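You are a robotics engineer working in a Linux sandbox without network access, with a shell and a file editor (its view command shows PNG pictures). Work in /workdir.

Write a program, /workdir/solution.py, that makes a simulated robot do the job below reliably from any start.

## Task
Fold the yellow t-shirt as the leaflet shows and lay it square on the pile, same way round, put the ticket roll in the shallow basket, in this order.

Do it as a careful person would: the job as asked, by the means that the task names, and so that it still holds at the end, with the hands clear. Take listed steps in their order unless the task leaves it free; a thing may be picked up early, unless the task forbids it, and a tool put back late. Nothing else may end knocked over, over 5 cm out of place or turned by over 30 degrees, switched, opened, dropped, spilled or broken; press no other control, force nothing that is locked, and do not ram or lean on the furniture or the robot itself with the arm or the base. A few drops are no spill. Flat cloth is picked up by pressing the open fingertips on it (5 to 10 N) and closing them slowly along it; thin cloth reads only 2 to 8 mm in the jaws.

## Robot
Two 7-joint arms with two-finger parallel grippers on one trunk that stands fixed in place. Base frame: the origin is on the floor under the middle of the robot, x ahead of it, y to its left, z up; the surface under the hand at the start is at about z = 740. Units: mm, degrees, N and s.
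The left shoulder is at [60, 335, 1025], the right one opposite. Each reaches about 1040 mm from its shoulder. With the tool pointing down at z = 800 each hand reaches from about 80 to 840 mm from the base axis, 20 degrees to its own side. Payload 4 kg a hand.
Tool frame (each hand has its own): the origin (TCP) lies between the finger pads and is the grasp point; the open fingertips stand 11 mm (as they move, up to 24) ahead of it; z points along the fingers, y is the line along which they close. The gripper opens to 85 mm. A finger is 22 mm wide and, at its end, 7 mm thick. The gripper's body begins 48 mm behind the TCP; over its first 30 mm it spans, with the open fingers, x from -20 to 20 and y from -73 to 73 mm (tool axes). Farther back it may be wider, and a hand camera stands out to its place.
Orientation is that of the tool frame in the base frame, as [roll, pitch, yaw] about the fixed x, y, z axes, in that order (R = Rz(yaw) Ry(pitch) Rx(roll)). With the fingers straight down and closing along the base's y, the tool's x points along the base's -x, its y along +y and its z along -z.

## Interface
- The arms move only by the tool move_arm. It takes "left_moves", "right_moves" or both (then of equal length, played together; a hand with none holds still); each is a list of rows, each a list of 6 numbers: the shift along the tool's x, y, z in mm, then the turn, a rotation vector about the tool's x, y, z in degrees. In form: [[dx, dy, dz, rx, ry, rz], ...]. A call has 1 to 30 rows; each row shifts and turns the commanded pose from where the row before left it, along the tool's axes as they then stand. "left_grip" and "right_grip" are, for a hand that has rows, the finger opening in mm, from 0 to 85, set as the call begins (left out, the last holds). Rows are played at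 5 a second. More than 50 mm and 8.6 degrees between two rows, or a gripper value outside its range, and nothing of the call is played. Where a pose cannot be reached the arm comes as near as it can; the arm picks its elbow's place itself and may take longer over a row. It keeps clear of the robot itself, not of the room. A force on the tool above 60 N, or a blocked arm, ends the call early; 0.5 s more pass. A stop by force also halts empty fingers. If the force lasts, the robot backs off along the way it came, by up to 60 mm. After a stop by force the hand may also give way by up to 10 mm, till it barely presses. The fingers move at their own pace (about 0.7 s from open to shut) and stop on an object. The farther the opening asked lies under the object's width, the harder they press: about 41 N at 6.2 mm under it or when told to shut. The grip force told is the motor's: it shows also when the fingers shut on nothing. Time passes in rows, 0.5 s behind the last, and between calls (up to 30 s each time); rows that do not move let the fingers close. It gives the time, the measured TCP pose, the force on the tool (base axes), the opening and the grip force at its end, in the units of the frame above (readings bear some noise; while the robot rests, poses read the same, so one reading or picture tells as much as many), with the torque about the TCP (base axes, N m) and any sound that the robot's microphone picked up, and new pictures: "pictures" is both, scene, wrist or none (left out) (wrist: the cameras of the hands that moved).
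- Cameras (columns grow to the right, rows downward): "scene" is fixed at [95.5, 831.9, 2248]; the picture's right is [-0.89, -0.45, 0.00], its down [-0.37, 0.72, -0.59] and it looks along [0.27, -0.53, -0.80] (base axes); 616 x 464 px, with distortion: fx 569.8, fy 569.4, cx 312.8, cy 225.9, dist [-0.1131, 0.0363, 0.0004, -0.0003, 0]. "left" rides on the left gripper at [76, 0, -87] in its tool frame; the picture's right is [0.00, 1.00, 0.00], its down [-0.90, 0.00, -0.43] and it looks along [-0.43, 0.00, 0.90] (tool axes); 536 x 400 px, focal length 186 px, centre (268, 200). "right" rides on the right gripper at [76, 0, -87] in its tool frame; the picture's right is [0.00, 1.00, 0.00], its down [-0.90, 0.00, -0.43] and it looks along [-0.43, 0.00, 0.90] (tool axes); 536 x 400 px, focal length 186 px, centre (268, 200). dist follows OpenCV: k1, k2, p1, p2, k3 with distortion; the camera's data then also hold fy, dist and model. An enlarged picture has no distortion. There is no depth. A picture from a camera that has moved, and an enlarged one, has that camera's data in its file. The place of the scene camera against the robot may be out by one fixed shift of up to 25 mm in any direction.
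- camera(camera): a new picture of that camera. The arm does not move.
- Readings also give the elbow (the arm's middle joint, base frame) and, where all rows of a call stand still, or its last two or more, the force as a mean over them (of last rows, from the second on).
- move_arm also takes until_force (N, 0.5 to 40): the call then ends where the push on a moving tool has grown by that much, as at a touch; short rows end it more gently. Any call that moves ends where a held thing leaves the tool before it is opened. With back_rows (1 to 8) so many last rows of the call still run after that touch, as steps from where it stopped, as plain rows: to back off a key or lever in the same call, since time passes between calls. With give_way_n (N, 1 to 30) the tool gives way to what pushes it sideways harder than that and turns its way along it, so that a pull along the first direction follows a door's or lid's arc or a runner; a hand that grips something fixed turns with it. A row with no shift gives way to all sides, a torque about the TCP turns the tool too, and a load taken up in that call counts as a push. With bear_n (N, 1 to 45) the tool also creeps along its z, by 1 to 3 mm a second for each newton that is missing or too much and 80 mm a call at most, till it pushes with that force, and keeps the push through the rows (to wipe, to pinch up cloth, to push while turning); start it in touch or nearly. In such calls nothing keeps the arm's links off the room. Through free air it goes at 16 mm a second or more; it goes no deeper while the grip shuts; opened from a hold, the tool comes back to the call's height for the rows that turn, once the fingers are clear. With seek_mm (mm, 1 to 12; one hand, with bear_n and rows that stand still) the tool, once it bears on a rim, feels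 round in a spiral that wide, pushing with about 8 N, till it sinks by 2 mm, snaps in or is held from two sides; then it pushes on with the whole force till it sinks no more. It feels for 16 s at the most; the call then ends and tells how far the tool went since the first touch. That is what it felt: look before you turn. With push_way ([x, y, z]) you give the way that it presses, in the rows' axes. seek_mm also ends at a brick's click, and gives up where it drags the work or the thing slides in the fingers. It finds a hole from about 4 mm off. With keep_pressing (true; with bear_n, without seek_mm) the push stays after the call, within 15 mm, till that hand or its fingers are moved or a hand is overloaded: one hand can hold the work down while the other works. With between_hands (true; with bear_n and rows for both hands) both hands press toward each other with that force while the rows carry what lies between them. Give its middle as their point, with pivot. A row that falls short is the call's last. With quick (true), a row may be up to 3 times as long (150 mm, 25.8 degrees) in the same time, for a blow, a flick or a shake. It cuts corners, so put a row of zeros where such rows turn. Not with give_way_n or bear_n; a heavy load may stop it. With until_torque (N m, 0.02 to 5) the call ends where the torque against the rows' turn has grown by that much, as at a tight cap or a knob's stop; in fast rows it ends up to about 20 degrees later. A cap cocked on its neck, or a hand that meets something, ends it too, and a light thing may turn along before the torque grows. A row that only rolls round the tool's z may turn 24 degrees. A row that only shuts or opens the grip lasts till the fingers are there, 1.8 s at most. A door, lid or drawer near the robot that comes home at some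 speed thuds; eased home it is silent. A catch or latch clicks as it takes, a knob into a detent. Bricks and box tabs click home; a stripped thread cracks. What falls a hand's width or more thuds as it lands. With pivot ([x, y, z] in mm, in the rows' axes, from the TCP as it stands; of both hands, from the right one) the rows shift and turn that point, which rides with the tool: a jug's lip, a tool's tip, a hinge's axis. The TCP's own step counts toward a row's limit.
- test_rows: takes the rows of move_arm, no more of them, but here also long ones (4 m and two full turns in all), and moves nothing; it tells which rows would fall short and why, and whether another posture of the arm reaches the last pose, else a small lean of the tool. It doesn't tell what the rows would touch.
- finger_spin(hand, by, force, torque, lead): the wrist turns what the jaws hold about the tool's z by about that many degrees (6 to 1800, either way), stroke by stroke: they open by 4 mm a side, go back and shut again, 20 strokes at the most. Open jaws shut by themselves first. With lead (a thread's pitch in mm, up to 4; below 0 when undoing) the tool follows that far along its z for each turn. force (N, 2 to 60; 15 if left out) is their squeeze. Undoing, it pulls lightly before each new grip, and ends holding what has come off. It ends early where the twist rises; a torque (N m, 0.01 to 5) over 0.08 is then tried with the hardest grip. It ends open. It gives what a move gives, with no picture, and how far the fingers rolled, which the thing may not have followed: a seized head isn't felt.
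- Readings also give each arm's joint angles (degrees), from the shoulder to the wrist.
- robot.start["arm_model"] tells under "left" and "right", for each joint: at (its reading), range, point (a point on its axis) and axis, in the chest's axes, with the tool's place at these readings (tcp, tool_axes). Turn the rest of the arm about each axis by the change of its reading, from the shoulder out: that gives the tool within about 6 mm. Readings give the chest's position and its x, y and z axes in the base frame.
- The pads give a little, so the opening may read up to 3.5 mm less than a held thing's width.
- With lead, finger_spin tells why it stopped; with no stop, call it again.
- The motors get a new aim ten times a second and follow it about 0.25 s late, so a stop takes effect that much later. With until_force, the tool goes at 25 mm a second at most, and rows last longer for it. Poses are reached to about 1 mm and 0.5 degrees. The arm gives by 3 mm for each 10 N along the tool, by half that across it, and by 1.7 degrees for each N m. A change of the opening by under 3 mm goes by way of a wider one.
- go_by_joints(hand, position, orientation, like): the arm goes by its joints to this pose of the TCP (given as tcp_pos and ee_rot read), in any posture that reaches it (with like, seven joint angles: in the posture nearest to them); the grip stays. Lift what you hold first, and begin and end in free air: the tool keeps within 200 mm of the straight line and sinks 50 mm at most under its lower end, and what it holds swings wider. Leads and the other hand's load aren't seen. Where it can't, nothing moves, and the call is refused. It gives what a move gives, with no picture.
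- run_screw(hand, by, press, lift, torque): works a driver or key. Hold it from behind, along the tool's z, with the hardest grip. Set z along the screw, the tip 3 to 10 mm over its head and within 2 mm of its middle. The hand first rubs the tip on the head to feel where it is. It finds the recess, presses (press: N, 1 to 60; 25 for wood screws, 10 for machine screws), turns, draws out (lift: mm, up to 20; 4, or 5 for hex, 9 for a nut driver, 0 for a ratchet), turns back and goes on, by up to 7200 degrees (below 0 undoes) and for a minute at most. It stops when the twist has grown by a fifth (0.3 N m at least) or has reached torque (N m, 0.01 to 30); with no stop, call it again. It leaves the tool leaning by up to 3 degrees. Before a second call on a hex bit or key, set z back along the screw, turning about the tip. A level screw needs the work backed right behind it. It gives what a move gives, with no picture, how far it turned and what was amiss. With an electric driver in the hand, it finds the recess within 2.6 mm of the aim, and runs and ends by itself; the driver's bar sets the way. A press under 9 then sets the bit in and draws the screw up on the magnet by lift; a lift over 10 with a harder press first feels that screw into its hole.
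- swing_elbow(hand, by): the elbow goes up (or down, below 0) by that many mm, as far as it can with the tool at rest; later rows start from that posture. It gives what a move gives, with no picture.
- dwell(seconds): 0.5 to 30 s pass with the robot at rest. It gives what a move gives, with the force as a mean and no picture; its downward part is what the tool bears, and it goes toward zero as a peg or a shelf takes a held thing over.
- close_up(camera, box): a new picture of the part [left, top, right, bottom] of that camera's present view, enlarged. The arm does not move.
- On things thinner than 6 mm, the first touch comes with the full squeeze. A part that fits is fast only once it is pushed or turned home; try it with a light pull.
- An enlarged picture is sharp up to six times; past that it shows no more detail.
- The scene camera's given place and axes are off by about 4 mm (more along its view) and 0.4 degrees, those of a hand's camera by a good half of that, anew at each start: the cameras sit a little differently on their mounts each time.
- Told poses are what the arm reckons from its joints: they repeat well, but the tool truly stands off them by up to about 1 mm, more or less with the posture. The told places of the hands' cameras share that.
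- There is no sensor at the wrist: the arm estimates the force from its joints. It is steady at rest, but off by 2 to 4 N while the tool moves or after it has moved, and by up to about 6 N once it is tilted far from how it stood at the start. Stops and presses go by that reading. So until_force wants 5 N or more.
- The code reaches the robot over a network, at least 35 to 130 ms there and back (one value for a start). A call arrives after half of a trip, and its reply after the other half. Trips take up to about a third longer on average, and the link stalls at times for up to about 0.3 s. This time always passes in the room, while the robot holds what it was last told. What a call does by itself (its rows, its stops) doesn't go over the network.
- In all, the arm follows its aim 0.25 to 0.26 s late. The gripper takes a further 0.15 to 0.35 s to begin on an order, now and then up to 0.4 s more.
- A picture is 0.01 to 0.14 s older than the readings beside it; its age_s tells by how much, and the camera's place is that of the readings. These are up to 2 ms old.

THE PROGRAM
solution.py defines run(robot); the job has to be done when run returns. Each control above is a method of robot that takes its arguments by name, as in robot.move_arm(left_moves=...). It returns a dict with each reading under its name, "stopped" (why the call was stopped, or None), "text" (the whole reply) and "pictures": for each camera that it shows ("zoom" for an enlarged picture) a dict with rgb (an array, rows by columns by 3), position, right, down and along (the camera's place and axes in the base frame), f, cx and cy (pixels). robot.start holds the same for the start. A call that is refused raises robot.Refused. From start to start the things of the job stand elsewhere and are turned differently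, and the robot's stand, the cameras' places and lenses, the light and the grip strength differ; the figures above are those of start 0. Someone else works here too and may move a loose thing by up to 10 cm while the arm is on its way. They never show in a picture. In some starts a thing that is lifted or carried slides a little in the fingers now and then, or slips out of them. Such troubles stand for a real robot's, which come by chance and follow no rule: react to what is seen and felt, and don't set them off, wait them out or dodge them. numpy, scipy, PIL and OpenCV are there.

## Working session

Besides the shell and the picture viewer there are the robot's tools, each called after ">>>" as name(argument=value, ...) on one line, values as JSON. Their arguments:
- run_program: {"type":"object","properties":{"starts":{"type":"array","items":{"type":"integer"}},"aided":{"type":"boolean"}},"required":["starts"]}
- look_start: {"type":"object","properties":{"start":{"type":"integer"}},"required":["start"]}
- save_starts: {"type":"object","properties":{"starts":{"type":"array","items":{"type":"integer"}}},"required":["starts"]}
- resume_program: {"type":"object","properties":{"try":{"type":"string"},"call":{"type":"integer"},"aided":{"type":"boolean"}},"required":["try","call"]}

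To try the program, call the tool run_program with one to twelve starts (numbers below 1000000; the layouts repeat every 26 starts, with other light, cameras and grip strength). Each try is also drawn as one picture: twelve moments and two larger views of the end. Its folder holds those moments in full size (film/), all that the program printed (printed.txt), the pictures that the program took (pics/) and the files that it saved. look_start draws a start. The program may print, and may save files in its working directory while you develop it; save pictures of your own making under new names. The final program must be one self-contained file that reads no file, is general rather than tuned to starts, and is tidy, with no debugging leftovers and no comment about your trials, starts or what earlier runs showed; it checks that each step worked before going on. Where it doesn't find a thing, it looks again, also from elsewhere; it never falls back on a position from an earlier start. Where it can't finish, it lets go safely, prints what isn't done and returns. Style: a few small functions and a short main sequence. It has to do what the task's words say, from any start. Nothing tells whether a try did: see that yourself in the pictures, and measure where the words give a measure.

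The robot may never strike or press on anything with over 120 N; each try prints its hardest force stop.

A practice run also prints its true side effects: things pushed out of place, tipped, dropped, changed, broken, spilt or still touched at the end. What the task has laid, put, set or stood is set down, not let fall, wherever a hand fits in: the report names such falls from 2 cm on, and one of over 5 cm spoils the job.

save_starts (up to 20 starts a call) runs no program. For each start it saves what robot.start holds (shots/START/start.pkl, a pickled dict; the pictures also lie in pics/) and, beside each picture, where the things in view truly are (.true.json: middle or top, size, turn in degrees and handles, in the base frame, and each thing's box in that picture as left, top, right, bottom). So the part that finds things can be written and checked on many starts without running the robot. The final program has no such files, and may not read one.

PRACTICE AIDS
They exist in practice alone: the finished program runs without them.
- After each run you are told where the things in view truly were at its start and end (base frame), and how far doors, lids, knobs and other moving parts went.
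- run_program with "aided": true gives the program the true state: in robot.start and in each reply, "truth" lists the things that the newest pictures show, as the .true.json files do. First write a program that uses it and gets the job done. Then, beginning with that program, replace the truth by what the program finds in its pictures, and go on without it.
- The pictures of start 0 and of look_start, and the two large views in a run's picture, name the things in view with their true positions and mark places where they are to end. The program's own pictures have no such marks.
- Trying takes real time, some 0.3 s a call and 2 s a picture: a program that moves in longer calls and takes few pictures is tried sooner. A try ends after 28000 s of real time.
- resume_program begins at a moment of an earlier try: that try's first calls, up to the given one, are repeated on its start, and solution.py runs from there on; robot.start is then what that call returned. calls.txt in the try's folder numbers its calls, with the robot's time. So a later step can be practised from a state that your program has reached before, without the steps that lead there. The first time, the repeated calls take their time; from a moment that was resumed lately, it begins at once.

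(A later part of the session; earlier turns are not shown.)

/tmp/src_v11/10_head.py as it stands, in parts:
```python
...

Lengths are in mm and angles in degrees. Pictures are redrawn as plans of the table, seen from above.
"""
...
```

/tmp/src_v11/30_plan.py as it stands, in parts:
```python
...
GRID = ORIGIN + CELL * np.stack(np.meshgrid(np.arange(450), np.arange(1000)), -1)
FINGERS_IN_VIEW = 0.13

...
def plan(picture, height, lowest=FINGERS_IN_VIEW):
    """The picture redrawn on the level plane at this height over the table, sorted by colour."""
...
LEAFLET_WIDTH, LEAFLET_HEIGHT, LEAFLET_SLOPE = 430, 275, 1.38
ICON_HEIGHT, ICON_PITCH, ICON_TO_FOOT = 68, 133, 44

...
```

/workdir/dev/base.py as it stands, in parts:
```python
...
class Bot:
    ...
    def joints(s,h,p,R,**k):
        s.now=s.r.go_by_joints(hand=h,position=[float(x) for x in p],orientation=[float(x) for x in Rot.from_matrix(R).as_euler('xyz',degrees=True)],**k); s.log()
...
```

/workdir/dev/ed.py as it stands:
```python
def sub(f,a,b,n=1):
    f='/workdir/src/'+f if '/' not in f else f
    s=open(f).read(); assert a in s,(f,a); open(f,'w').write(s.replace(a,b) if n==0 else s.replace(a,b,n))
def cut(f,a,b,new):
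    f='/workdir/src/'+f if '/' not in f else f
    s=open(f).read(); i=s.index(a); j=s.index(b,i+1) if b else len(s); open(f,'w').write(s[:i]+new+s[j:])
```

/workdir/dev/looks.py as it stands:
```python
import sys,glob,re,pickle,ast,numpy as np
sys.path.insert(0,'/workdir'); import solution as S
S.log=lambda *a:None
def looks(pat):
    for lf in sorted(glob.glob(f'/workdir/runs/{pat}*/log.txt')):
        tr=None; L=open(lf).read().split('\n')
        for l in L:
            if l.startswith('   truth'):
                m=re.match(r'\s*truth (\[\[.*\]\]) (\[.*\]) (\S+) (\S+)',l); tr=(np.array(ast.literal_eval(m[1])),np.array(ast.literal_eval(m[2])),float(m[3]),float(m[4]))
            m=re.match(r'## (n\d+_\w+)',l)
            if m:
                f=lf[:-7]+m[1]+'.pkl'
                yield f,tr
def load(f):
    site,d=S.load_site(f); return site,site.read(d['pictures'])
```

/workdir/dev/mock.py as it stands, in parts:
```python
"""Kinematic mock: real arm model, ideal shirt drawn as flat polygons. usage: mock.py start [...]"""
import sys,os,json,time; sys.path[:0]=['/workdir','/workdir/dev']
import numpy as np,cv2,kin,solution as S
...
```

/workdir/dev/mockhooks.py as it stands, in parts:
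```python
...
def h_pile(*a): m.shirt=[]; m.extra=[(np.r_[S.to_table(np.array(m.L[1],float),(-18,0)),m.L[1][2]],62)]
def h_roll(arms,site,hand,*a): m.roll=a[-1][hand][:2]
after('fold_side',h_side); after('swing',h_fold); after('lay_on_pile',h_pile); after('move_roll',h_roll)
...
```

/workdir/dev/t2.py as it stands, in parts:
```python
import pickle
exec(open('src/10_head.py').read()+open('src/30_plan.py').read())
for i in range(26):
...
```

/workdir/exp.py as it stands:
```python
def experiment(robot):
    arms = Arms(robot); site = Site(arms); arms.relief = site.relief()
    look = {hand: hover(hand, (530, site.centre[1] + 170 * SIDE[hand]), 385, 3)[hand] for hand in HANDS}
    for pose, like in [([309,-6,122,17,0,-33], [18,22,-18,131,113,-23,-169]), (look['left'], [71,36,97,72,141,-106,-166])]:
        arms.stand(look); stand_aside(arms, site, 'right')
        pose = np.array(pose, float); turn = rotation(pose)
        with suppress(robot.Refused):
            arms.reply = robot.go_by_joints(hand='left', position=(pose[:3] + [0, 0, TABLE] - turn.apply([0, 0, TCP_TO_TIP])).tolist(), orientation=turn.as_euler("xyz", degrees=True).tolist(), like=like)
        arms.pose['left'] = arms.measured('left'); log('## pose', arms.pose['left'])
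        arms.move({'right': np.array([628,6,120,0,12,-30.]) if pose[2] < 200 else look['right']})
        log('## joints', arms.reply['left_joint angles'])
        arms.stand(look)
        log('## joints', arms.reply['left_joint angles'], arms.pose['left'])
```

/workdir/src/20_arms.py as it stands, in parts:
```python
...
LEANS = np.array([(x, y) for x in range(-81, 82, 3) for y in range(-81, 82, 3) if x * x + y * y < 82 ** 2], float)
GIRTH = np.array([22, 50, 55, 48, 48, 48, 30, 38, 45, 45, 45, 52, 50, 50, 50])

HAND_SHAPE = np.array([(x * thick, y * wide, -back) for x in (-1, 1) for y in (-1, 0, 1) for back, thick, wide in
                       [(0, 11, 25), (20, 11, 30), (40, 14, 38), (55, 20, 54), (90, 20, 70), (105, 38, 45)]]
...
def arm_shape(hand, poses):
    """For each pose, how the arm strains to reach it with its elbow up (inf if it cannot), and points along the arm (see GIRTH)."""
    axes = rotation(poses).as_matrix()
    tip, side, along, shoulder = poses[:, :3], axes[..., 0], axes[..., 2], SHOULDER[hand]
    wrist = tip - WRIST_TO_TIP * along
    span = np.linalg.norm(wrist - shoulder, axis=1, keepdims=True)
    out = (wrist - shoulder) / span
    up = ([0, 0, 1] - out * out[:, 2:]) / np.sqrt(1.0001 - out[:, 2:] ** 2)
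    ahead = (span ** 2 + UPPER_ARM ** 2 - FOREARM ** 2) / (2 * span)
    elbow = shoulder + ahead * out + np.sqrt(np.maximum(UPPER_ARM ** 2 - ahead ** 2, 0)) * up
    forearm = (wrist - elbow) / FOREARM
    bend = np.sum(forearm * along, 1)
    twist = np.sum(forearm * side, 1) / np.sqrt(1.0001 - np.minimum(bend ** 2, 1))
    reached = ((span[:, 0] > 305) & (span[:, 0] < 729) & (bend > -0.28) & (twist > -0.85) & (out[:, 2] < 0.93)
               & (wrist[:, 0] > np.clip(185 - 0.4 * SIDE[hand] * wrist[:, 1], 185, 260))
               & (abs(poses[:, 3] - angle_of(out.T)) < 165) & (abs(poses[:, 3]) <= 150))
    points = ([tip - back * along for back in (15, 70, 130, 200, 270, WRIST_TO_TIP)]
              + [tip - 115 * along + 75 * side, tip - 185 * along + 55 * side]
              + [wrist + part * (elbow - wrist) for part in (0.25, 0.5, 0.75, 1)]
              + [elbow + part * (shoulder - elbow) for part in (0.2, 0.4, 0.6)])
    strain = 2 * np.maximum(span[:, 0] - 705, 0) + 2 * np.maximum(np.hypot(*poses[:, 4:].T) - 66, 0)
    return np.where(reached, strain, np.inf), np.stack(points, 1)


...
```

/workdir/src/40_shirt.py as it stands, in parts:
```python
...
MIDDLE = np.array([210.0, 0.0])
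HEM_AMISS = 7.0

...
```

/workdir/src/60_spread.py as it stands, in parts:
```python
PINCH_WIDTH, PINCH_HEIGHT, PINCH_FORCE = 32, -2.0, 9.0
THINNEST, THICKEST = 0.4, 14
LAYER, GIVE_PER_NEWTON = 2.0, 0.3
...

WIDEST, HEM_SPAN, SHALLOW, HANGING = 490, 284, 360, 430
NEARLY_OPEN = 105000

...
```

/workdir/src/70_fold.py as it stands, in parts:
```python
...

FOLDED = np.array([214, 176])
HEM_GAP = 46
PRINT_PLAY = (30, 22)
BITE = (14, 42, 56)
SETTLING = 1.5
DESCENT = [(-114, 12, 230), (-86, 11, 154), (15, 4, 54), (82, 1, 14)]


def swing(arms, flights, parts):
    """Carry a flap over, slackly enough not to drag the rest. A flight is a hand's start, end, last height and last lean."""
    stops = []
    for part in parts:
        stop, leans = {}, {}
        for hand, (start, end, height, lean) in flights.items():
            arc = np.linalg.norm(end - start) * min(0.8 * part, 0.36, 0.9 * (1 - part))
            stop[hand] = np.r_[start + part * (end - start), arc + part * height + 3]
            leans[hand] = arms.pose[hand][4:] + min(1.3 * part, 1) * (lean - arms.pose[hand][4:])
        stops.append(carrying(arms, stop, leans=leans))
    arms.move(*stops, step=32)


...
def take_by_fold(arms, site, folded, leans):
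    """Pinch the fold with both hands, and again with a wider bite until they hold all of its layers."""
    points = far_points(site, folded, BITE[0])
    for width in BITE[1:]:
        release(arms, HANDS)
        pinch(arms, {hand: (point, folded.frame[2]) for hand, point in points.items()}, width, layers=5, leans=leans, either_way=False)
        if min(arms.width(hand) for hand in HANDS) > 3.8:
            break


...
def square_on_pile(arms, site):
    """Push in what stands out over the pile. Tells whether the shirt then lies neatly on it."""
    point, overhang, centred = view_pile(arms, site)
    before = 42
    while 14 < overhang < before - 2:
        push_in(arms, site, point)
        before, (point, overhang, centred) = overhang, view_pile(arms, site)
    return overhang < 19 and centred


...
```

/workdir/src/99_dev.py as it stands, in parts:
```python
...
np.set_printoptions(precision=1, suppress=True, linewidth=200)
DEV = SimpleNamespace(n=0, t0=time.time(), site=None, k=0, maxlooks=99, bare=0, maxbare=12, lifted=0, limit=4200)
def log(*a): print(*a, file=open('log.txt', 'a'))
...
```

```bash
cd /workdir; cat > /tmp/e12.py <<'EOF'
import sys; sys.path.insert(0,'/workdir/dev')
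from ed import *
sub('10_head.py','''Lengths are in mm''','''The shirt is lifted out of the basket, spread face down by drawing it over the table's edge, folded side, side, hem,
and turned over as it is laid on the pile. Each step is checked in the pictures of the hand cameras.
Lengths are in mm''')
sub('20_arms.py','''GIRTH = np.array([22, 50, 55, 48, 48, 48, 30, 38, 45, 45, 45, 52, 50, 50, 50])

''','''GIRTH = np.array([22, 50, 55, 48, 48, 48, 30, 38, 45, 45, 45, 52, 50, 50, 50])  # the arm's radius at the points of arm_shape
''')
sub('20_arms.py',', and points along the arm (see GIRTH).',', and points along the arm.')
sub('30_plan.py','FINGERS_IN_VIEW = 0.13','FINGERS_IN_VIEW = 0.13  # the slope below the line of sight at which the fingers come into the picture')
sub('30_plan.py','ICON_HEIGHT, ICON_PITCH, ICON_TO_FOOT = 68, 133, 44','ICON_HEIGHT, ICON_PITCH, ICON_TO_FOOT = 68, 133, 44  # the lower row of drawings on the leaflet')
sub('40_shirt.py','HEM_AMISS = 7.0','HEM_AMISS = 7.0  # how far an edge may differ from a hem and still count as one')
sub('60_spread.py','THINNEST, THICKEST = 0.4, 14','THINNEST, THICKEST = 0.4, 14  # what cloth reads in the jaws')
sub('60_spread.py','''WIDEST, HEM_SPAN, SHALLOW, HANGING = 490, 284, 360, 430
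NEARLY_OPEN = 105000''','''WIDEST, HEM_SPAN = 490, 284  # how far the hands go apart: with any two ends, with the corners of the hem
HANGING, SHALLOW = 430, 360  # how high the shirt is held, and how far it is drawn onto the table to be looked at
NEARLY_OPEN = 105000  # mm² that the shirt covers''')
cut('70_fold.py','FOLDED = np.array','def swing(','''FOLDED = np.array([214, 176])
HEM_GAP = 46  # between the hem's corners once both sides are folded in
BITE_INSET, BITE_WIDTHS = 14, (42, 56)
SETTLING = 1.5  # seconds for the hanging shirt to stop swinging
DESCENT = [(-114, 12, 230), (-86, 11, 154), (15, 4, 54), (82, 1, 14)]  # of the hands, in the pile's frame and over its top
PRINT_PLAY = (30, 22)  # how far the print may lie from the pile's middle
TIDY_OVERHANG, MOST_OVERHANG, MOST_TO_PUSH = 14, 19, 42


''')
sub('70_fold.py','BITE[0]','BITE_INSET'); sub('70_fold.py','BITE[1:]','BITE_WIDTHS')
sub('70_fold.py','before = 42','before = MOST_TO_PUSH'); sub('70_fold.py','while 14 <','while TIDY_OVERHANG <'); sub('70_fold.py','overhang < 19','overhang < MOST_OVERHANG')
sub('99_dev.py','limit=4200','limit=5700'); sub('99_dev.py','maxbare=12','maxbare=99')
EOF
python3 /tmp/e12.py; cat build.sh; ./build.sh final; python3 -m pyflakes solution.py 2>&1 | head; awk 'length>140' solution.py | wc -l; wc -l solution.py; grep -n -i -e 'DEV' -e 'log(' -e 'note(' solution.py; ./build.sh; (M=b python3 dev/mock.py 15 & python3 dev/mock.py 6; wait)
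```

```text
#!/bin/bash
# ./build.sh [exp.py]  -> dev build ; ./build.sh final -> clean build
cd /workdir
if [ "$1" = final ]; then cat src/[1-8]*.py src/90_main.py | grep -v '# DEV$' > solution.py
else cat src/*.py $1 > solution.py; fi
python3 -m py_compile solution.py
python3.13: No module named pyflakes
0
1169 solution.py
409:    light = np.log(np.median(view.rgb[rows, :, 0], axis=0) + 1.0)
472:    light = uniform_filter1d(np.log(light + 1), 11, mode="wrap")
Not done: the ticket roll is not in the basket (the ticket roll could not be put in the basket).
6 calls 224 time 337 gap -3 @ 82 [] spread [388. -15.   8.] cpu 21
Not done: the ticket roll is not in the basket (the ticket roll could not be put in the basket).
15 calls 235 time 360 gap 38 @ 136 [] spread [190.  249.7  -4. ] cpu 21
```

```bash
cd /workdir; sed -i 's/m.roll=a\[-1\]/m.roll=a[-2]/' dev/mockhooks.py; (M=b python3 dev/mock.py 15 & python3 dev/mock.py 6; wait); cp -r src /tmp/src_v12
```

```text
6 calls 157 time 243 gap -3 @ 82 [] spread [388. -15.   8.] cpu 19
15 calls 157 time 246 gap 38 @ 136 [] spread [190.  249.7  -4. ] cpu 21
```

>>> run_program(starts=[104,105,106,109,112,113,116,121,123,125])

```text
start 104: the program ran to its end; ended at 325 s after 151 calls; force stops 0; side effects: none; picture: runs/037_start104/film.png
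truly, at the start (base frame, mm): yellow t-shirt middle [469.0, 145.0, 782.0], its own corners (two of the hem, then the upper outer ends) [[444.0, 116.0, 746.0], [467.0, 170.0, 745.0], [464.0, 233.0, 745.0], [504.0, 85.0, 745.0]], the middle of its top edge [469.0, 191.0, 796.0], 18% lying open; ticket roll middle [785.0, -459.0, 755.0], turned 9.0 degrees; folded yellow t-shirt middle [451.0, -505.0, 771.0], turned -74.0 degrees; shallow basket middle [460.0, 148.0, 770.0], turned -102.0 degrees; folded yellow t-shirt middle [460.0, -493.0, 750.0], turned -76.0 degrees; raffle lollipop carton middle [780.0, 225.0, 890.0], turned -92.0 degrees; raffle lollipop carton middle [780.0, 225.0, 790.0], turned -88.0 degrees; mint chew carton middle [780.0, -747.0, 890.0], turned -93.0 degrees; raffle lollipop carton middle [900.0, 225.0, 890.0], turned -92.0 degrees
truly, at the end (base frame, mm): yellow t-shirt middle [438.0, -499.0, 798.0], its own corners (two of the hem, then the upper outer ends) [[496.0, -456.0, 793.0], [507.0, -519.0, 790.0], [533.0, -531.0, 809.0], [469.0, -401.0, 782.0]], the middle of its top edge [539.0, -452.0, 783.0], 29% lying open; ticket roll middle [461.0, 147.0, 759.0], turned 69.0 degrees; shirt basket top [460.0, 148.0, 744.0], turned -102.0 degrees; shallow basket middle [460.0, 148.0, 770.0], turned -102.0 degrees; raffle lollipop carton middle [780.0, 225.0, 890.0], turned -92.0 degrees

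start 105: the program ran to its end; ended at 396 s after 199 calls; force stops 0; side effects: none; picture: runs/037_start105/film.png
truly, at the start (base frame, mm): yellow t-shirt middle [495.0, 383.0, 782.0], its own corners (two of the hem, then the upper outer ends) [[476.0, 349.0, 746.0], [488.0, 407.0, 745.0], [472.0, 467.0, 745.0], [542.0, 331.0, 745.0]], the middle of its top edge [486.0, 427.0, 796.0], 18% lying open; ticket roll middle [735.0, -332.0, 755.0], turned -91.0 degrees; shallow basket middle [486.0, 384.0, 770.0], turned -90.0 degrees; raffle lollipop carton middle [780.0, 425.0, 890.0], turned -92.0 degrees; raffle lollipop carton middle [780.0, 425.0, 790.0], turned -88.0 degrees
truly, at the end (base frame, mm): yellow t-shirt middle [487.0, -306.0, 797.0], its own corners (two of the hem, then the upper outer ends) [[531.0, -231.0, 793.0], [560.0, -357.0, 785.0], [562.0, -320.0, 815.0], [558.0, -266.0, 783.0]], the middle of its top edge [602.0, -278.0, 775.0], 27% lying open; ticket roll middle [482.0, 382.0, 759.0], turned -28.0 degrees; shirt basket top [486.0, 384.0, 744.0], turned -90.0 degrees; shallow basket middle [486.0, 384.0, 770.0], turned -90.0 degrees; raffle lollipop carton middle [780.0, 425.0, 890.0], turned -92.0 degrees

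start 106: the program ran to its end; ended at 269 s after 127 calls; force stops 0; side effects: none; picture: runs/037_start106/film.png
truly, at the start (base frame, mm): yellow t-shirt middle [461.0, 231.0, 782.0], its own corners (two of the hem, then the upper outer ends) [[459.0, 192.0, 746.0], [443.0, 249.0, 745.0], [402.0, 297.0, 745.0], [526.0, 206.0, 745.0]], the middle of its top edge [433.0, 267.0, 796.0], 18% lying open; ticket roll middle [636.0, -509.0, 755.0], turned -88.0 degrees; shallow basket middle [452.0, 228.0, 770.0], turned -64.0 degrees; raffle lollipop carton middle [780.0, 275.0, 890.0], turned -92.0 degrees; raffle lollipop carton middle [780.0, 275.0, 790.0], turned -88.0 degrees
truly, at the end (base frame, mm): yellow t-shirt middle [443.0, -564.0, 797.0], its own corners (two of the hem, then the upper outer ends) [[496.0, -531.0, 785.0], [491.0, -582.0, 793.0], [506.0, -635.0, 792.0], [492.0, -510.0, 783.0]], the middle of its top edge [561.0, -568.0, 772.0], 27% lying open; ticket roll middle [452.0, 225.0, 759.0], turned -17.0 degrees; shirt basket top [452.0, 228.0, 744.0], turned -64.0 degrees; shallow basket middle [452.0, 228.0, 770.0], turned -64.0 degrees; raffle lollipop carton middle [780.0, 275.0, 890.0], turned -92.0 degrees

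start 109: the program ran to its end; ended at 603 s after 303 calls; force stops 0; side effects: none; picture: runs/037_start109/film.png
truly, at the start (base frame, mm): yellow t-shirt middle [531.0, 88.0, 782.0], its own corners (two of the hem, then the upper outer ends) [[498.0, 68.0, 746.0], [537.0, 112.0, 745.0], [554.0, 172.0, 745.0], [545.0, 19.0, 745.0]], the middle of its top edge [546.0, 131.0, 796.0], 18% lying open; ticket roll middle [743.0, -547.0, 755.0], turned 85.0 degrees; shirt basket top [523.0, 93.0, 744.0], turned -121.0 degrees; shallow basket middle [523.0, 93.0, 770.0], turned -121.0 degrees; folded yellow t-shirt middle [541.0, -553.0, 771.0], turned -60.0 degrees; folded yellow t-shirt middle [547.0, -548.0, 750.0], turned -63.0 degrees; raffle lollipop carton middle [830.0, 175.0, 890.0], turned -92.0 degrees
truly, at the end (base frame, mm): yellow t-shirt middle [532.0, -567.0, 799.0], its own corners (two of the hem, then the upper outer ends) [[550.0, -474.0, 795.0], [610.0, -586.0, 783.0], [605.0, -572.0, 790.0], [568.0, -505.0, 792.0]], the middle of its top edge [638.0, -508.0, 783.0], 27% lying open; ticket roll middle [524.0, 92.0, 759.0], turned 147.0 degrees; shirt basket top [523.0, 93.0, 744.0], turned -121.0 degrees; shallow basket middle [523.0, 93.0, 770.0], turned -121.0 degrees; raffle lollipop carton middle [830.0, 175.0, 890.0], turned -92.0 degrees

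start 112: the program ran to its end; ended at 318 s after 166 calls; force stops 0; side effects: none; picture: runs/037_start112/film.png
truly, at the start (base frame, mm): yellow t-shirt middle [550.0, 226.0, 782.0], its own corners (two of the hem, then the upper outer ends) [[532.0, 192.0, 746.0], [542.0, 250.0, 745.0], [525.0, 311.0, 745.0], [598.0, 175.0, 745.0]], the middle of its top edge [540.0, 271.0, 796.0], 18% lying open; ticket roll middle [705.0, -381.0, 755.0], turned -57.0 degrees; shallow basket middle [540.0, 227.0, 770.0], turned -89.0 degrees; raffle lollipop carton middle [780.0, 325.0, 890.0], turned -92.0 degrees; folded yellow t-shirt middle [481.0, -388.0, 771.0], turned -55.0 degrees; folded yellow t-shirt middle [485.0, -382.0, 750.0], turned -57.0 degrees; raffle lollipop carton middle [780.0, 325.0, 790.0], turned -88.0 degrees
truly, at the end (base frame, mm): yellow t-shirt middle [463.0, -394.0, 797.0], its own corners (two of the hem, then the upper outer ends) [[495.0, -325.0, 791.0], [533.0, -401.0, 787.0], [535.0, -374.0, 805.0], [463.0, -322.0, 802.0]], the middle of its top edge [549.0, -316.0, 783.0], 29% lying open; ticket roll middle [546.0, 224.0, 759.0], turned 9.0 degrees; shirt basket top [540.0, 227.0, 744.0], turned -89.0 degrees; shallow basket middle [540.0, 227.0, 770.0], turned -89.0 degrees; raffle lollipop carton middle [780.0, 325.0, 890.0], turned -92.0 degrees; raffle lollipop carton middle [780.0, 325.0, 790.0], turned -88.0 degrees

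start 113: the program ran to its end; ended at 305 s after 149 calls; force stops 0; side effects: none; picture: runs/037_start113/film.png
truly, at the start (base frame, mm): yellow t-shirt middle [469.0, 105.0, 782.0], its own corners (two of the hem, then the upper outer ends) [[446.0, 74.0, 746.0], [464.0, 130.0, 745.0], [454.0, 192.0, 745.0], [510.0, 49.0, 745.0]], the middle of its top edge [464.0, 151.0, 796.0], 17% lying open; ticket roll middle [563.0, -680.0, 755.0], turned -155.0 degrees; shallow basket middle [459.0, 107.0, 770.0], turned -97.0 degrees; folded yellow t-shirt middle [458.0, -502.0, 771.0], turned -102.0 degrees; folded yellow t-shirt middle [468.0, -504.0, 750.0], turned -104.0 degrees; raffle lollipop carton middle [780.0, 225.0, 890.0], turned -92.0 degrees; leaflet middle [845.0, -208.0, 873.0], turned -100.0 degrees
truly, at the end (base frame, mm): yellow t-shirt middle [477.0, -489.0, 799.0], its own corners (two of the hem, then the upper outer ends) [[561.0, -474.0, 789.0], [522.0, -534.0, 794.0], [511.0, -567.0, 803.0], [587.0, -457.0, 783.0]], the middle of its top edge [560.0, -568.0, 783.0], 28% lying open; ticket roll middle [465.0, 113.0, 759.0], turned -69.0 degrees; shirt basket top [459.0, 107.0, 744.0], turned -97.0 degrees; shallow basket middle [459.0, 107.0, 770.0], turned -97.0 degrees; raffle lollipop carton middle [780.0, 225.0, 890.0], turned -92.0 degrees

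start 116: the program ran to its end; ended at 326 s after 156 calls; force stops 0; side effects: none; picture: runs/037_start116/film.png
truly, at the start (base frame, mm): yellow t-shirt middle [635.0, 157.0, 782.0], its own corners (two of the hem, then the upper outer ends) [[640.0, 118.0, 746.0], [615.0, 172.0, 745.0], [567.0, 212.0, 745.0], [704.0, 141.0, 745.0]], the middle of its top edge [602.0, 188.0, 796.0], 18% lying open; ticket roll middle [779.0, -462.0, 755.0], turned 144.0 degrees; shallow basket middle [627.0, 152.0, 770.0], turned -55.0 degrees; folded yellow t-shirt middle [575.0, -638.0, 771.0], turned -73.0 degrees; folded yellow t-shirt middle [585.0, -627.0, 750.0], turned -76.0 degrees; raffle lollipop carton middle [880.0, 225.0, 890.0], turned -92.0 degrees
truly, at the end (base frame, mm): yellow t-shirt middle [581.0, -644.0, 795.0], its own corners (two of the hem, then the upper outer ends) [[618.0, -569.0, 785.0], [640.0, -651.0, 787.0], [655.0, -703.0, 785.0], [619.0, -554.0, 792.0]], the middle of its top edge [694.0, -626.0, 758.0], 29% lying open; ticket roll middle [627.0, 155.0, 759.0], turned -176.0 degrees; shirt basket top [625.0, 152.0, 744.0], turned -56.0 degrees; shallow basket middle [625.0, 152.0, 770.0], turned -56.0 degrees; raffle lollipop carton middle [880.0, 225.0, 890.0], turned -92.0 degrees; raffle lollipop carton middle [880.0, 225.0, 790.0], turned -88.0 degrees

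start 121: the program ran to its end; ended at 642 s after 302 calls; force stops 0; side effects: none; picture: runs/037_start121/film.png
truly, at the start (base frame, mm): yellow t-shirt middle [473.0, 387.0, 782.0], its own corners (two of the hem, then the upper outer ends) [[445.0, 360.0, 746.0], [473.0, 412.0, 745.0], [476.0, 475.0, 745.0], [503.0, 324.0, 745.0]], the middle of its top edge [477.0, 432.0, 796.0], 17% lying open; ticket roll middle [617.0, -170.0, 755.0], turned 45.0 degrees; shallow basket middle [464.0, 391.0, 770.0], turned -108.0 degrees; raffle lollipop carton middle [780.0, 425.0, 890.0], turned -92.0 degrees; raffle lollipop carton middle [780.0, 425.0, 790.0], turned -88.0 degrees; raffle lollipop carton middle [900.0, 425.0, 890.0], turned -92.0 degrees
truly, at the end (base frame, mm): yellow t-shirt middle [420.0, -381.0, 795.0], its own corners (two of the hem, then the upper outer ends) [[454.0, -364.0, 792.0], [488.0, -414.0, 783.0], [499.0, -394.0, 782.0], [469.0, -332.0, 792.0]], the middle of its top edge [537.0, -370.0, 766.0], 28% lying open; ticket roll middle [468.0, 384.0, 759.0], turned 92.0 degrees; shirt basket top [464.0, 391.0, 744.0], turned -108.0 degrees; shallow basket middle [464.0, 391.0, 770.0], turned -108.0 degrees; raffle lollipop carton middle [780.0, 425.0, 890.0], turned -92.0 degrees

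start 123: the program ran to its end; ended at 266 s after 130 calls; force stops 0; side effects: none; picture: runs/037_start123/film.png
truly, at the start (base frame, mm): yellow t-shirt middle [490.0, 457.0, 782.0], its own corners (two of the hem, then the upper outer ends) [[466.0, 426.0, 746.0], [486.0, 482.0, 745.0], [480.0, 544.0, 745.0], [528.0, 398.0, 745.0]], the middle of its top edge [488.0, 502.0, 796.0], 18% lying open; ticket roll middle [748.0, -164.0, 755.0], turned -102.0 degrees; shallow basket middle [481.0, 459.0, 770.0], turned -99.0 degrees; raffle lollipop carton middle [780.0, 525.0, 890.0], turned -92.0 degrees; raffle lollipop carton middle [780.0, 525.0, 790.0], turned -88.0 degrees
truly, at the end (base frame, mm): yellow t-shirt middle [462.0, -295.0, 798.0], its own corners (two of the hem, then the upper outer ends) [[544.0, -270.0, 802.0], [493.0, -375.0, 790.0], [497.0, -324.0, 795.0], [526.0, -251.0, 802.0]], the middle of its top edge [564.0, -348.0, 782.0], 28% lying open; ticket roll middle [485.0, 464.0, 759.0], turned -100.0 degrees; shirt basket top [481.0, 459.0, 744.0], turned -99.0 degrees; shallow basket middle [481.0, 459.0, 770.0], turned -99.0 degrees; raffle lollipop carton middle [780.0, 525.0, 890.0], turned -92.0 degrees

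start 125: the program ran to its end; ended at 282 s after 136 calls; force stops 0; side effects: none; picture: runs/037_start125/film.png
truly, at the start (base frame, mm): yellow t-shirt middle [463.0, 469.0, 782.0], its own corners (two of the hem, then the upper outer ends) [[463.0, 430.0, 746.0], [445.0, 487.0, 745.0], [402.0, 533.0, 745.0], [529.0, 446.0, 745.0]], the middle of its top edge [434.0, 504.0, 796.0], 18% lying open; ticket roll middle [634.0, -263.0, 755.0], turned 66.0 degrees; shallow basket middle [454.0, 466.0, 770.0], turned -62.0 degrees; raffle lollipop carton middle [780.0, 525.0, 890.0], turned -92.0 degrees; folded yellow t-shirt middle [441.0, -305.0, 771.0], turned -84.0 degrees; raffle lollipop carton middle [780.0, 525.0, 790.0], turned -88.0 degrees
truly, at the end (base frame, mm): yellow t-shirt middle [437.0, -320.0, 799.0], its own corners (two of the hem, then the upper outer ends) [[496.0, -298.0, 786.0], [487.0, -351.0, 789.0], [490.0, -372.0, 783.0], [500.0, -296.0, 790.0]], the middle of its top edge [554.0, -312.0, 782.0], 27% lying open; ticket roll middle [457.0, 466.0, 759.0], turned 85.0 degrees; shirt basket top [454.0, 466.0, 744.0], turned -62.0 degrees; shallow basket middle [454.0, 466.0, 770.0], turned -62.0 degrees; raffle lollipop carton middle [780.0, 525.0, 890.0], turned -92.0 degrees
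```

```bash
cd /workdir; ./sm 037
```

```text
== start104: 029 None|s414|s433|s446|s456|044 up None|s296|s316|s331|059 1@79|073_spread 1@-7,304|084_side -3|!! unwind left [17,24,-46,118,32,7,-98]|097_box [369,182],b17,d19|113_box [205,196],b13,d16|127_pile over: 20,1788,at: [2,-20]|131_pile over: 16,1720,at: [3,-18]|135_pile over: 17,1720,at: [3,-18]|
== start105: 029 None|s440|041 up 7@142|s283|056_spread 5@10,275|s268|s283|071_spread 1@1,280|084_spread 2@8,272|s283|098_spread 1@3,291|!! MISHAP the shirt does not lie flat|102 1@3|s280|s283|117_spread 1@4,292|!! unwind right [-25,28,-72,126,7,13,-58]|130_side -23|141_box [421,161],b11,d17|157_box [214,161],b9,d13|171_pile over: 14,1740,at: [-10,16]|
== start106: 028 None|s470|041 up 2@-171|055_spread 1@-1,312|066_side -1|!! unwind left [15,26,-44,115,5,8,-102]|080_box [422,170],b11,d12|91 fold_and_stack>fold_hem>swing the left forearm leant on something,up to 23 N|097_box [214,175 ],b9,d9|111_pile over: 10,1884,at: [-8,6]|
== start109: 028 None|s404|s409|s430|s434|043 up None|s281|s282|s299|s310|059 6@81|s262|s266|s273|s284|078_spread 1@2,312|089_side 4|100_box [415,159],b19,d20|117_box [214,164],b12,d17|130_pile over: 11,2008,at: [-11,31]|146_before up None|159 up None|!! MISHAP the fingers did not get hold of the cloth|168_before up None|180 up None|s424|s445|s469|s474|196 up None|s362|s402|s408|s417|211 2@103|s282|s284|228_spread 1@-0,298|240_side -10|250_box [420,164],b11,d13|266_box [206,184],b9,d12|280_pile over: 20,1916,at: [-7,18]|284_pile over: 17,1780,at: [-6,16]|288_pile over: 18,1836,at: [-6,16]|
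== start112: 029 None|s462|042 None|s317|054 1@86|069_spread 1@1,308|080_side -3|!! unwind left [-4,27,-64,123,49,9,-113]|094_box [424,174],b15,d13|111_box [207,178 ],b10,d7|125_pile over: 11,1808,at: [11,-18]|134 put_roll_away>move_roll>travel stopped in row 8 right hand: the held thing left the tool; the commanded po|147 put_roll_away>move_roll>travel stopped in row 9 right hand: the held thing left the tool; the commanded po|
== start113: 031 None|s431|044 None|s346|056 3@70|s281|s283|072_spread 1@-12,302|082_side 3|!! unwind left [41,28,-25,105,5,9,-104]|096_box [420,172],b17,d15|111_box [205,192],b12,d17|123_pile over: 18,2000,at: [9,16 ]|127_pile over: 15,1936,at: [8,14]|131_pile over: 15,1916,at: [8,14]|
== start116: 029 None|s396|s408|s414|043 1@-179|058_spread 1@-1,312|!! MISHAP the fingers did not get hold of the cloth|069 1@-2|s280|s284|085_spread 0@-0,320|097_side -1|107_box [427,171],b12,d9|124_box [215,175],b11,d7|!! unwind left [70,69,6,41,-31,-1,31]|141_pile over: 10,1856,at: [-15,11]|
== start121: 028 None|s444|s460|s467|s477|043 up None|s305|s326|s330|s339|058 1@76|s248|s274|s284|075_spread None,306|086_side -8|096_box [410,170],b19,d15|111_box [211,182],b11,d9|124_pile over: 20,1940,at: [-5,3]|128_pile over: 19,1932,at: [-5,3]|144_before up None|156 None|s442|s464|s477|171 None|s260|s288|s295|s300|186 up None|!! MISHAP the hem does not show|192_before up None|204 up None|s414|s425|s443|s452|219 up 1@168|s273|s280|s284|236_spread 0@2,306|247_side -2|258_box [420,171],b15,d10|273_box [213,177],b10,d11|287_pile over: 14,1844,at: [-4,-14]|
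== start123: 029 None|s463|s472|043 1@-155|058_spread None,310|!! unwind right [1,22,-48,121,-29,10,-23]|072_side -1|084_box [386,181],b20,d15|098_box [200,183],b12,d7|111_pile over: 16,1860,at: [2,-1]|115_pile over: 15,1872,at: [2,-1]|
== start125: 028 None|s472|s485|041 None|s323|053 1@77|s284|068_spread 1@1,302|078_side 0|088_box [380,170],b18,d21|103_box [209,178],b15,d10|116_pile over: 16,1960,at: [-6,1 ]|120_pile over: 16,1964,at: [-6,0]|
```

```bash
cd /workdir; python3 dev/rv.py 5 380 160 037_104:n135 037_105:n171 037_106:n111 037_109:n288 037_112:n125 037_113:n131 037_116:n141 037_121:n287 037_123:n115 037_125:n120 037_109:n130 037_121:n128; grep -h -B1 -A1 'leant' runs/037_start106/log.txt | cut -c1-400; grep -l 'leant' runs/*/log.txt; grep -h 'leant' runs/*/log.txt | sed 's/\[[0-9]*|[0-9.]*\] //; s/ [lr]\[.*!!//' | cut -c1-200; grep '## site' runs/037_start106/log.txt | tail -1;  sed -n '84,93p' runs/037_start106/joints.txt | tr -d ' '
```

```text
## slid -0.7898902133495369 pull 31.704680829299605
91 [1334|189.7] fold_and_stack>fold_hem>swing l[ 350 -101  792][91 27 -9] F[ 0 -1  0] w3.6 r[ 364 -225  796][-89   3   6] F[ 0 -2  0] w2.2   !! the left forearm leant on something, up to 23 N
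92 [1350|191.1] fold_hem>release>grip l[ 351 -101  799][91 27 -9] F[0 0 0] w36.4 r[ 364 -225  798][-89   3   6] F[-1 -1  0] w36.0  
runs/010_start5/log.txt
runs/010_start6/log.txt
runs/031_start67/log.txt
runs/037_start106/log.txt
104 spread_out>lift_and_lay>carry the left wrist leant on something, up to 6 N
85 spread_out>lift_and_lay>carry stopped in row 23 (left hand): the force on the tool passed its limit at 76 N (the readings are from after the stop); the commanded pose is now the measured one
122 put_roll_away>stand stopped in row 12 (right hand): the arm was blocked (forearm on something outside); the commanded pose is now the measured one
137 put_roll_away>stand stopped in row 3 (right hand): the arm was blocked (forearm on something outside); the commanded pose is now the measured one
91 fold_and_stack>fold_hem>swing the left forearm leant on something, up to 23 N
## site [455.1 228.5 -63.7] [ 445.3 -557.   183.7] [217.3 182.7] [ 635.6 -503.4  -76. ] 290.0 [ 722.7 -134.7    0.2] spread [ 272. -167.    0.]
84[27,73,5,34,-26,65,-108][421,151,1146][-7,65,-31,59,22,61,-107][436,-385,1207]
85[27,73,5,34,-26,66,-108][421,151,1146][-7,65,-31,58,21,61,-106][436,-384,1206]
86[27,73,5,34,-26,65,-107][421,151,1148][-7,65,-31,59,21,61,-107][435,-384,1208]
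87[33,67,11,38,-21,61,-113][390,125,1187][-6,64,-31,51,20,69,-105][433,-375,1215]
88[82,37,37,112,-21,6,-128][100,78,1359][-5,18,-20,133,29,6,-130][187,-346,1426]
89
90
91[94,45,38,114,-27,9,-135][43,28,1317][-6,30,-26,133,26,17,-130][266,-356,1391]
92[95,45,40,114,-27,11,-135][40,32,1321][-6,30,-26,132,26,17,-130][265,-357,1391]
93[105,32,48,112,-6,25,-152][8,106,1378][-24,15,-46,127,10,38,-116][150,-379,1433]
```

View /workdir/pics/m.png

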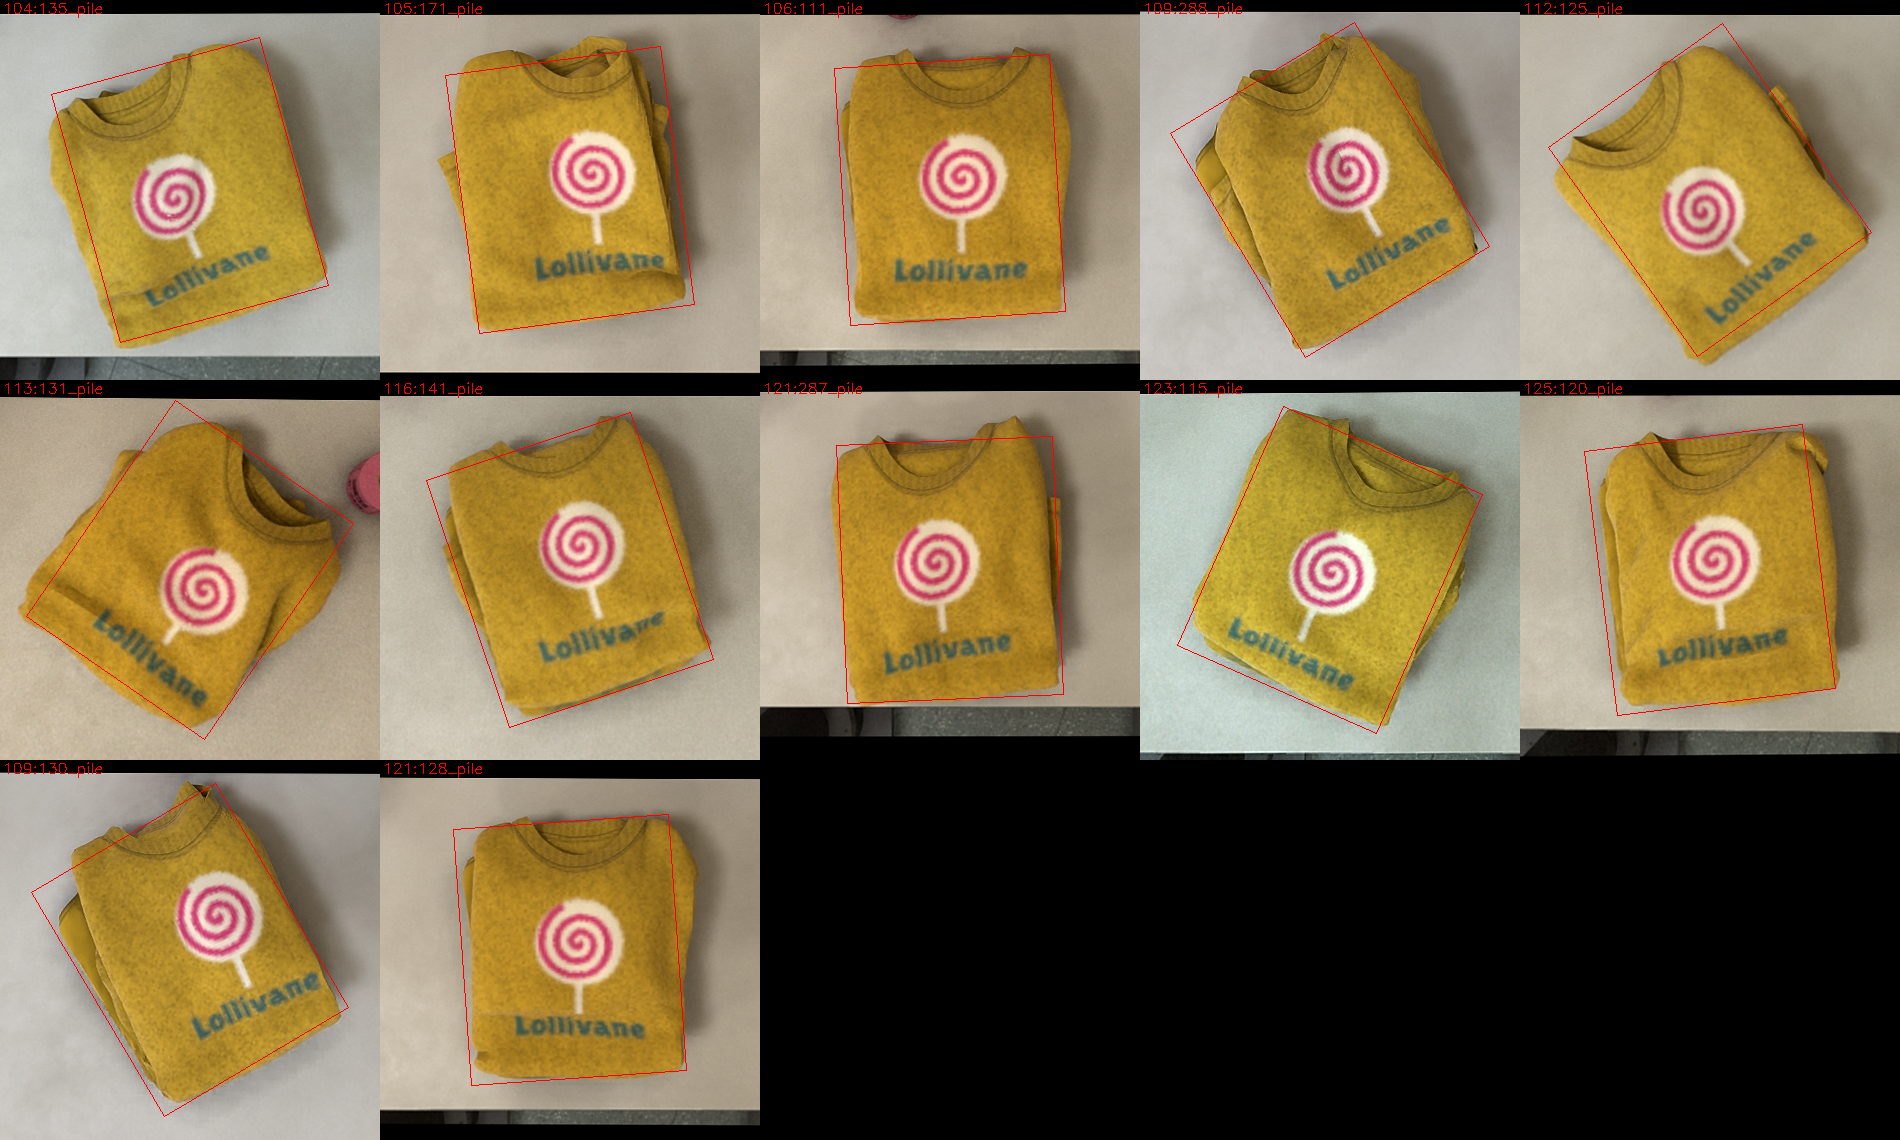

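```bash
cd /workdir; F='s/\[[0-9]*|[0-9.]*\] //; s/, /,/g; s/  */ /g; s/array//g; s/; the comm[a-z ]*//g'; grep -B1 -A1 'leant' runs/031_start67/log.txt | grep -v -e truth -e piletop -e '##' | sed "$F" | cut -c1-330; sed -n '120,123p;136,138p' runs/031_start67/joints.txt | tr -d ' '; grep '## site' runs/037_start113/log.txt | sed "$F"; ls runs/037_start106/film; python3 - <<'EOF'
import cv2,glob,numpy as np,re,ast
ims=[cv2.imread(sorted(glob.glob(f'runs/{r}/film/*'))[i]) for r,i in [('037_start106',8),('031_start67',10),('037_start113',9)]]
print([i.shape for i in ims]); cv2.imwrite('pics/m.png',np.hstack([cv2.resize(i,(616,464)) for i in ims]))
# elbow extremes
for d in sorted(glob.glob('runs/03[1237]*')):
    E=[]
    for l in open(d+'/joints.txt'):
        p=re.findall(r'\[[^]]*\]',l)
        if len(p)==4: E.append(ast.literal_eval(p[1])+ast.literal_eval(p[3]))
    E=np.array(E); i=np.argmin(np.hypot(E[:,0]+30,E[:,1])); j=np.argmin(np.hypot(E[:,3]+30,E[:,4]))
    print(d[14:],E[i,:3].tolist(),E[j,3:].tolist(),E[:,1].max(),E[:,4].min(),end=' | ')
EOF
```

```text
122 put_roll_away>stand r[ 348 -474 1104][1 0 3] F[-5 16 3] w83.7 stopped in row 12 (right hand): the arm was blocked (forearm on something outside)!! the right forearm leant on something,up to 38 N !! stops so far: 1 !! stopped in row 12 (right hand): the arm was blocked (forearm on something outside)
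123 put_roll_away>locate>stand l[ 335 734 1056][0 0 0] F[ 1 0 -2] w85.3 !! stops so far: 1
--
136 put_roll_away>move_roll l[394 728 878][65 10 22] F[-1 0 -1] w80.9 !! stops so far: 1
137 put_roll_away>stand r[ 348 -474 1106][ 1 -1 3] F[-3 10 0] w83.7 stopped in row 3 (right hand): the arm was blocked (forearm on something outside)!! the right forearm leant on something,up to 20 N !! stops so far: 2 !! stopped in row 3 (right hand): the arm was blocked (forearm on something outside)
138 put_roll_away>locate>stand l[ 333 735 1054][0 0 0] F[ 0 2 -1] w85.3 !! stops so far: 2
120[112,-19,107,85,18,89,-4][121,444,1426][32,6,-10,98,1,76,-42][103,-310,1443]
121
122[112,-18,107,85,18,89,-4][121,443,1426][-4,2,26,94,-3,86,31][78,-337,1445]
123[87,-37,112,74,34,90,30][60,579,1364][-4,2,27,94,-4,86,32][80,-338,1445]
136[-28,28,25,112,-13,19,-6][237,429,1393][-4,2,26,94,-3,86,32][79,-337,1445]
137[-27,29,25,112,-13,19,-6][238,429,1393][-4,3,26,93,-4,87,32][82,-338,1445]
138[-50,25,10,73,-4,82,60][169,470,1406][-5,3,26,93,-4,87,32][83,-338,1445]
## site [460. 116.2 83.7] [ 460.3 -499.3 169. ] [221.7 183.1] None 290.0 [ 750.8 -190.9 -10.8] spread [ 278. -189.3 -12. ]
## site [457.6 107.8 83.7] [ 460.3 -499.3 169. ] [221.7 183.1] None 290.0 [ 750.8 -190.9 -10.8] spread [ 278. -189.3 -12. ]
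00_0s.png
01_20s.png
02_34s.png
03_57s.png
04_77s.png
05_95s.png
06_119s.png
07_135s.png
08_171s.png
09_204s.png
10_228s.png
11_269s.png
[(400, 640, 3), (400, 640, 3), (400, 640, 3)]
10 [277, 12, 1195] [212, -106, 1347] 492 -556 | 11 [121, 91, 1366] [162, -123, 1377] 459 -428 | 13 [121, 88, 1363] [176, -31, 1297] 367 -485 | 14 [66, 45, 1334] [160, -198, 1412] 366 -490 | 29 [75, 54, 1343] [212, -73, 1321] 371 -465 | 67 [41, 219, 1430] [57, -34, 1324] 627 -339 | 16 [203, -9, 1229] [199, -122, 1363] 346 -463 | 20 [173, 99, 1358] [52, -169, 1414] 462 -391 | 22 [235, 89, 1322] [152, -271, 1431] 504 -507 | 23 [131, 64, 1343] [174, -28, 1295] 410 -445 | 24 [174, 47, 1314] [100, -84, 1364] 458 -379 | 25 [86, 42, 1331] [247, -107, 1329] 445 -546 | 16 [56, 39, 1329] [237, -156, 1365] 350 -618 | 22 [142, 83, 1355] [149, -115, 1376] 503 -494 | 30 [84, 206, 1427] [243, -59, 1290] 442 -485 | 32 [245, 27, 1250] [237, -44, 1277] 489 -439 | 36 [90, 80, 1362] [197, -118, 1361] 480 -535 | 37 [130, 90, 1364] [169, -126, 1376] 616 -379 | 40 [56, 48, 1337] [147, -197, 1415] 349 -537 | 44 [62, 36, 1326] [232, -140, 1359] 350 -669 | 104 [55, 30, 1320] [190, -98, 1351] 356 -584 | 105 [164, 117, 1373] [133, 15, 1254] 426 -423 | 106 [40, 32, 1321] [262, -156, 1351] 348 -599 | 109 [42, 61, 1348] [56, -335, 1446] 338 -694 | 112 [58, 57, 1345] [266, -117, 1324] 450 -565 | 113 [67, 31, 1321] [58, -337, 1446] 351 -708 | 116 [200, -40, 1168] [49, -329, 1445] 378 -654 | 121 [153, 69, 1342] [72, -53, 1341] 468 -375 | 123 [262, 130, 1335] [-15, -110, 1376] 598 -349 | 125 [202, 78, 1331] [81, -69, 1354] 584 -402 | 
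```

View /workdir/pics/m.png

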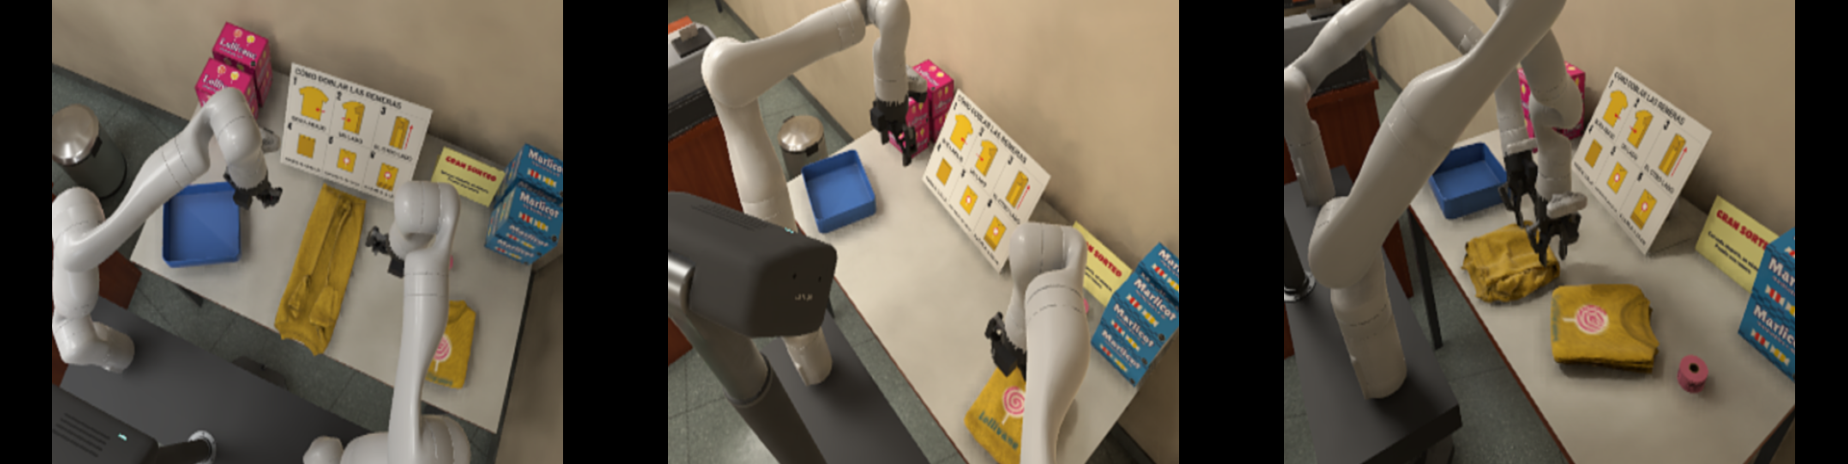

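```bash
cd /workdir; python3 - <<'EOF'
import sys,glob,pickle,os,cv2,numpy as np
sys.path.insert(0,'/workdir'); import solution as S
ims=[]
for f in sorted(glob.glob('runs/037_start113/n*.pkl'))[:8]:
    d=pickle.load(open(f,'rb')); v=S.plan(d['pictures'][-1],10); im=v.rgb[130:560,40:360,::-1].transpose(1,0,2)[::-1,::-1].copy()
    cv2.putText(im,f[18:-4],(2,14),0,.5,(0,0,255),1); ims.append(im)
cv2.imwrite('pics/m.png',np.vstack([np.hstack(ims[:4]),np.hstack(ims[4:])]))
EOF
grep -v -e '##' runs/037_start113/log.txt | grep -e GUARD -e 'F\[[^]]*[0-9][0-9][^]]* [-0-9]*\]' | sed 's/\[[0-9]*|[0-9.]*\] //; s/  */ /g' | cut -c1-170
```

```text
39 draw_over_edge>sweep>carry l[679 -89 771][ 63 3 -12] F[-2 0 1] w4.4 r[ 605 -442 815][78 0 9] F[-1 0 0] w6.8 GUARD 45
51 draw_over_edge>sweep>carry l[677 -94 769][-102 3 -12] F[-1 -3 0] w2.0 r[ 608 -439 815][78 0 9] F[ 0 2 -1] w6.8 GUARD 45
76 fold_sides>fold_side>swing l[ 656 -247 774][-10 30 -6] F[1 2 2] w2.0 r[ 339 -177 773][-28 -3 48] F[ 0 2 -1] w3.2 GUARD 0
119 fold_and_stack>lay_on_pile>carry l[ 446 -387 822][-125 15 -27] F[0 1 1] w6.8 r[ 373 -507 819][-125 15 9] F[ 2 -1 2] w7.2 GUARD 8
142 put_roll_away>move_roll>travel r[481 -58 859][30 17 11] F[2 0 0] w53.2 GUARD 61
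```

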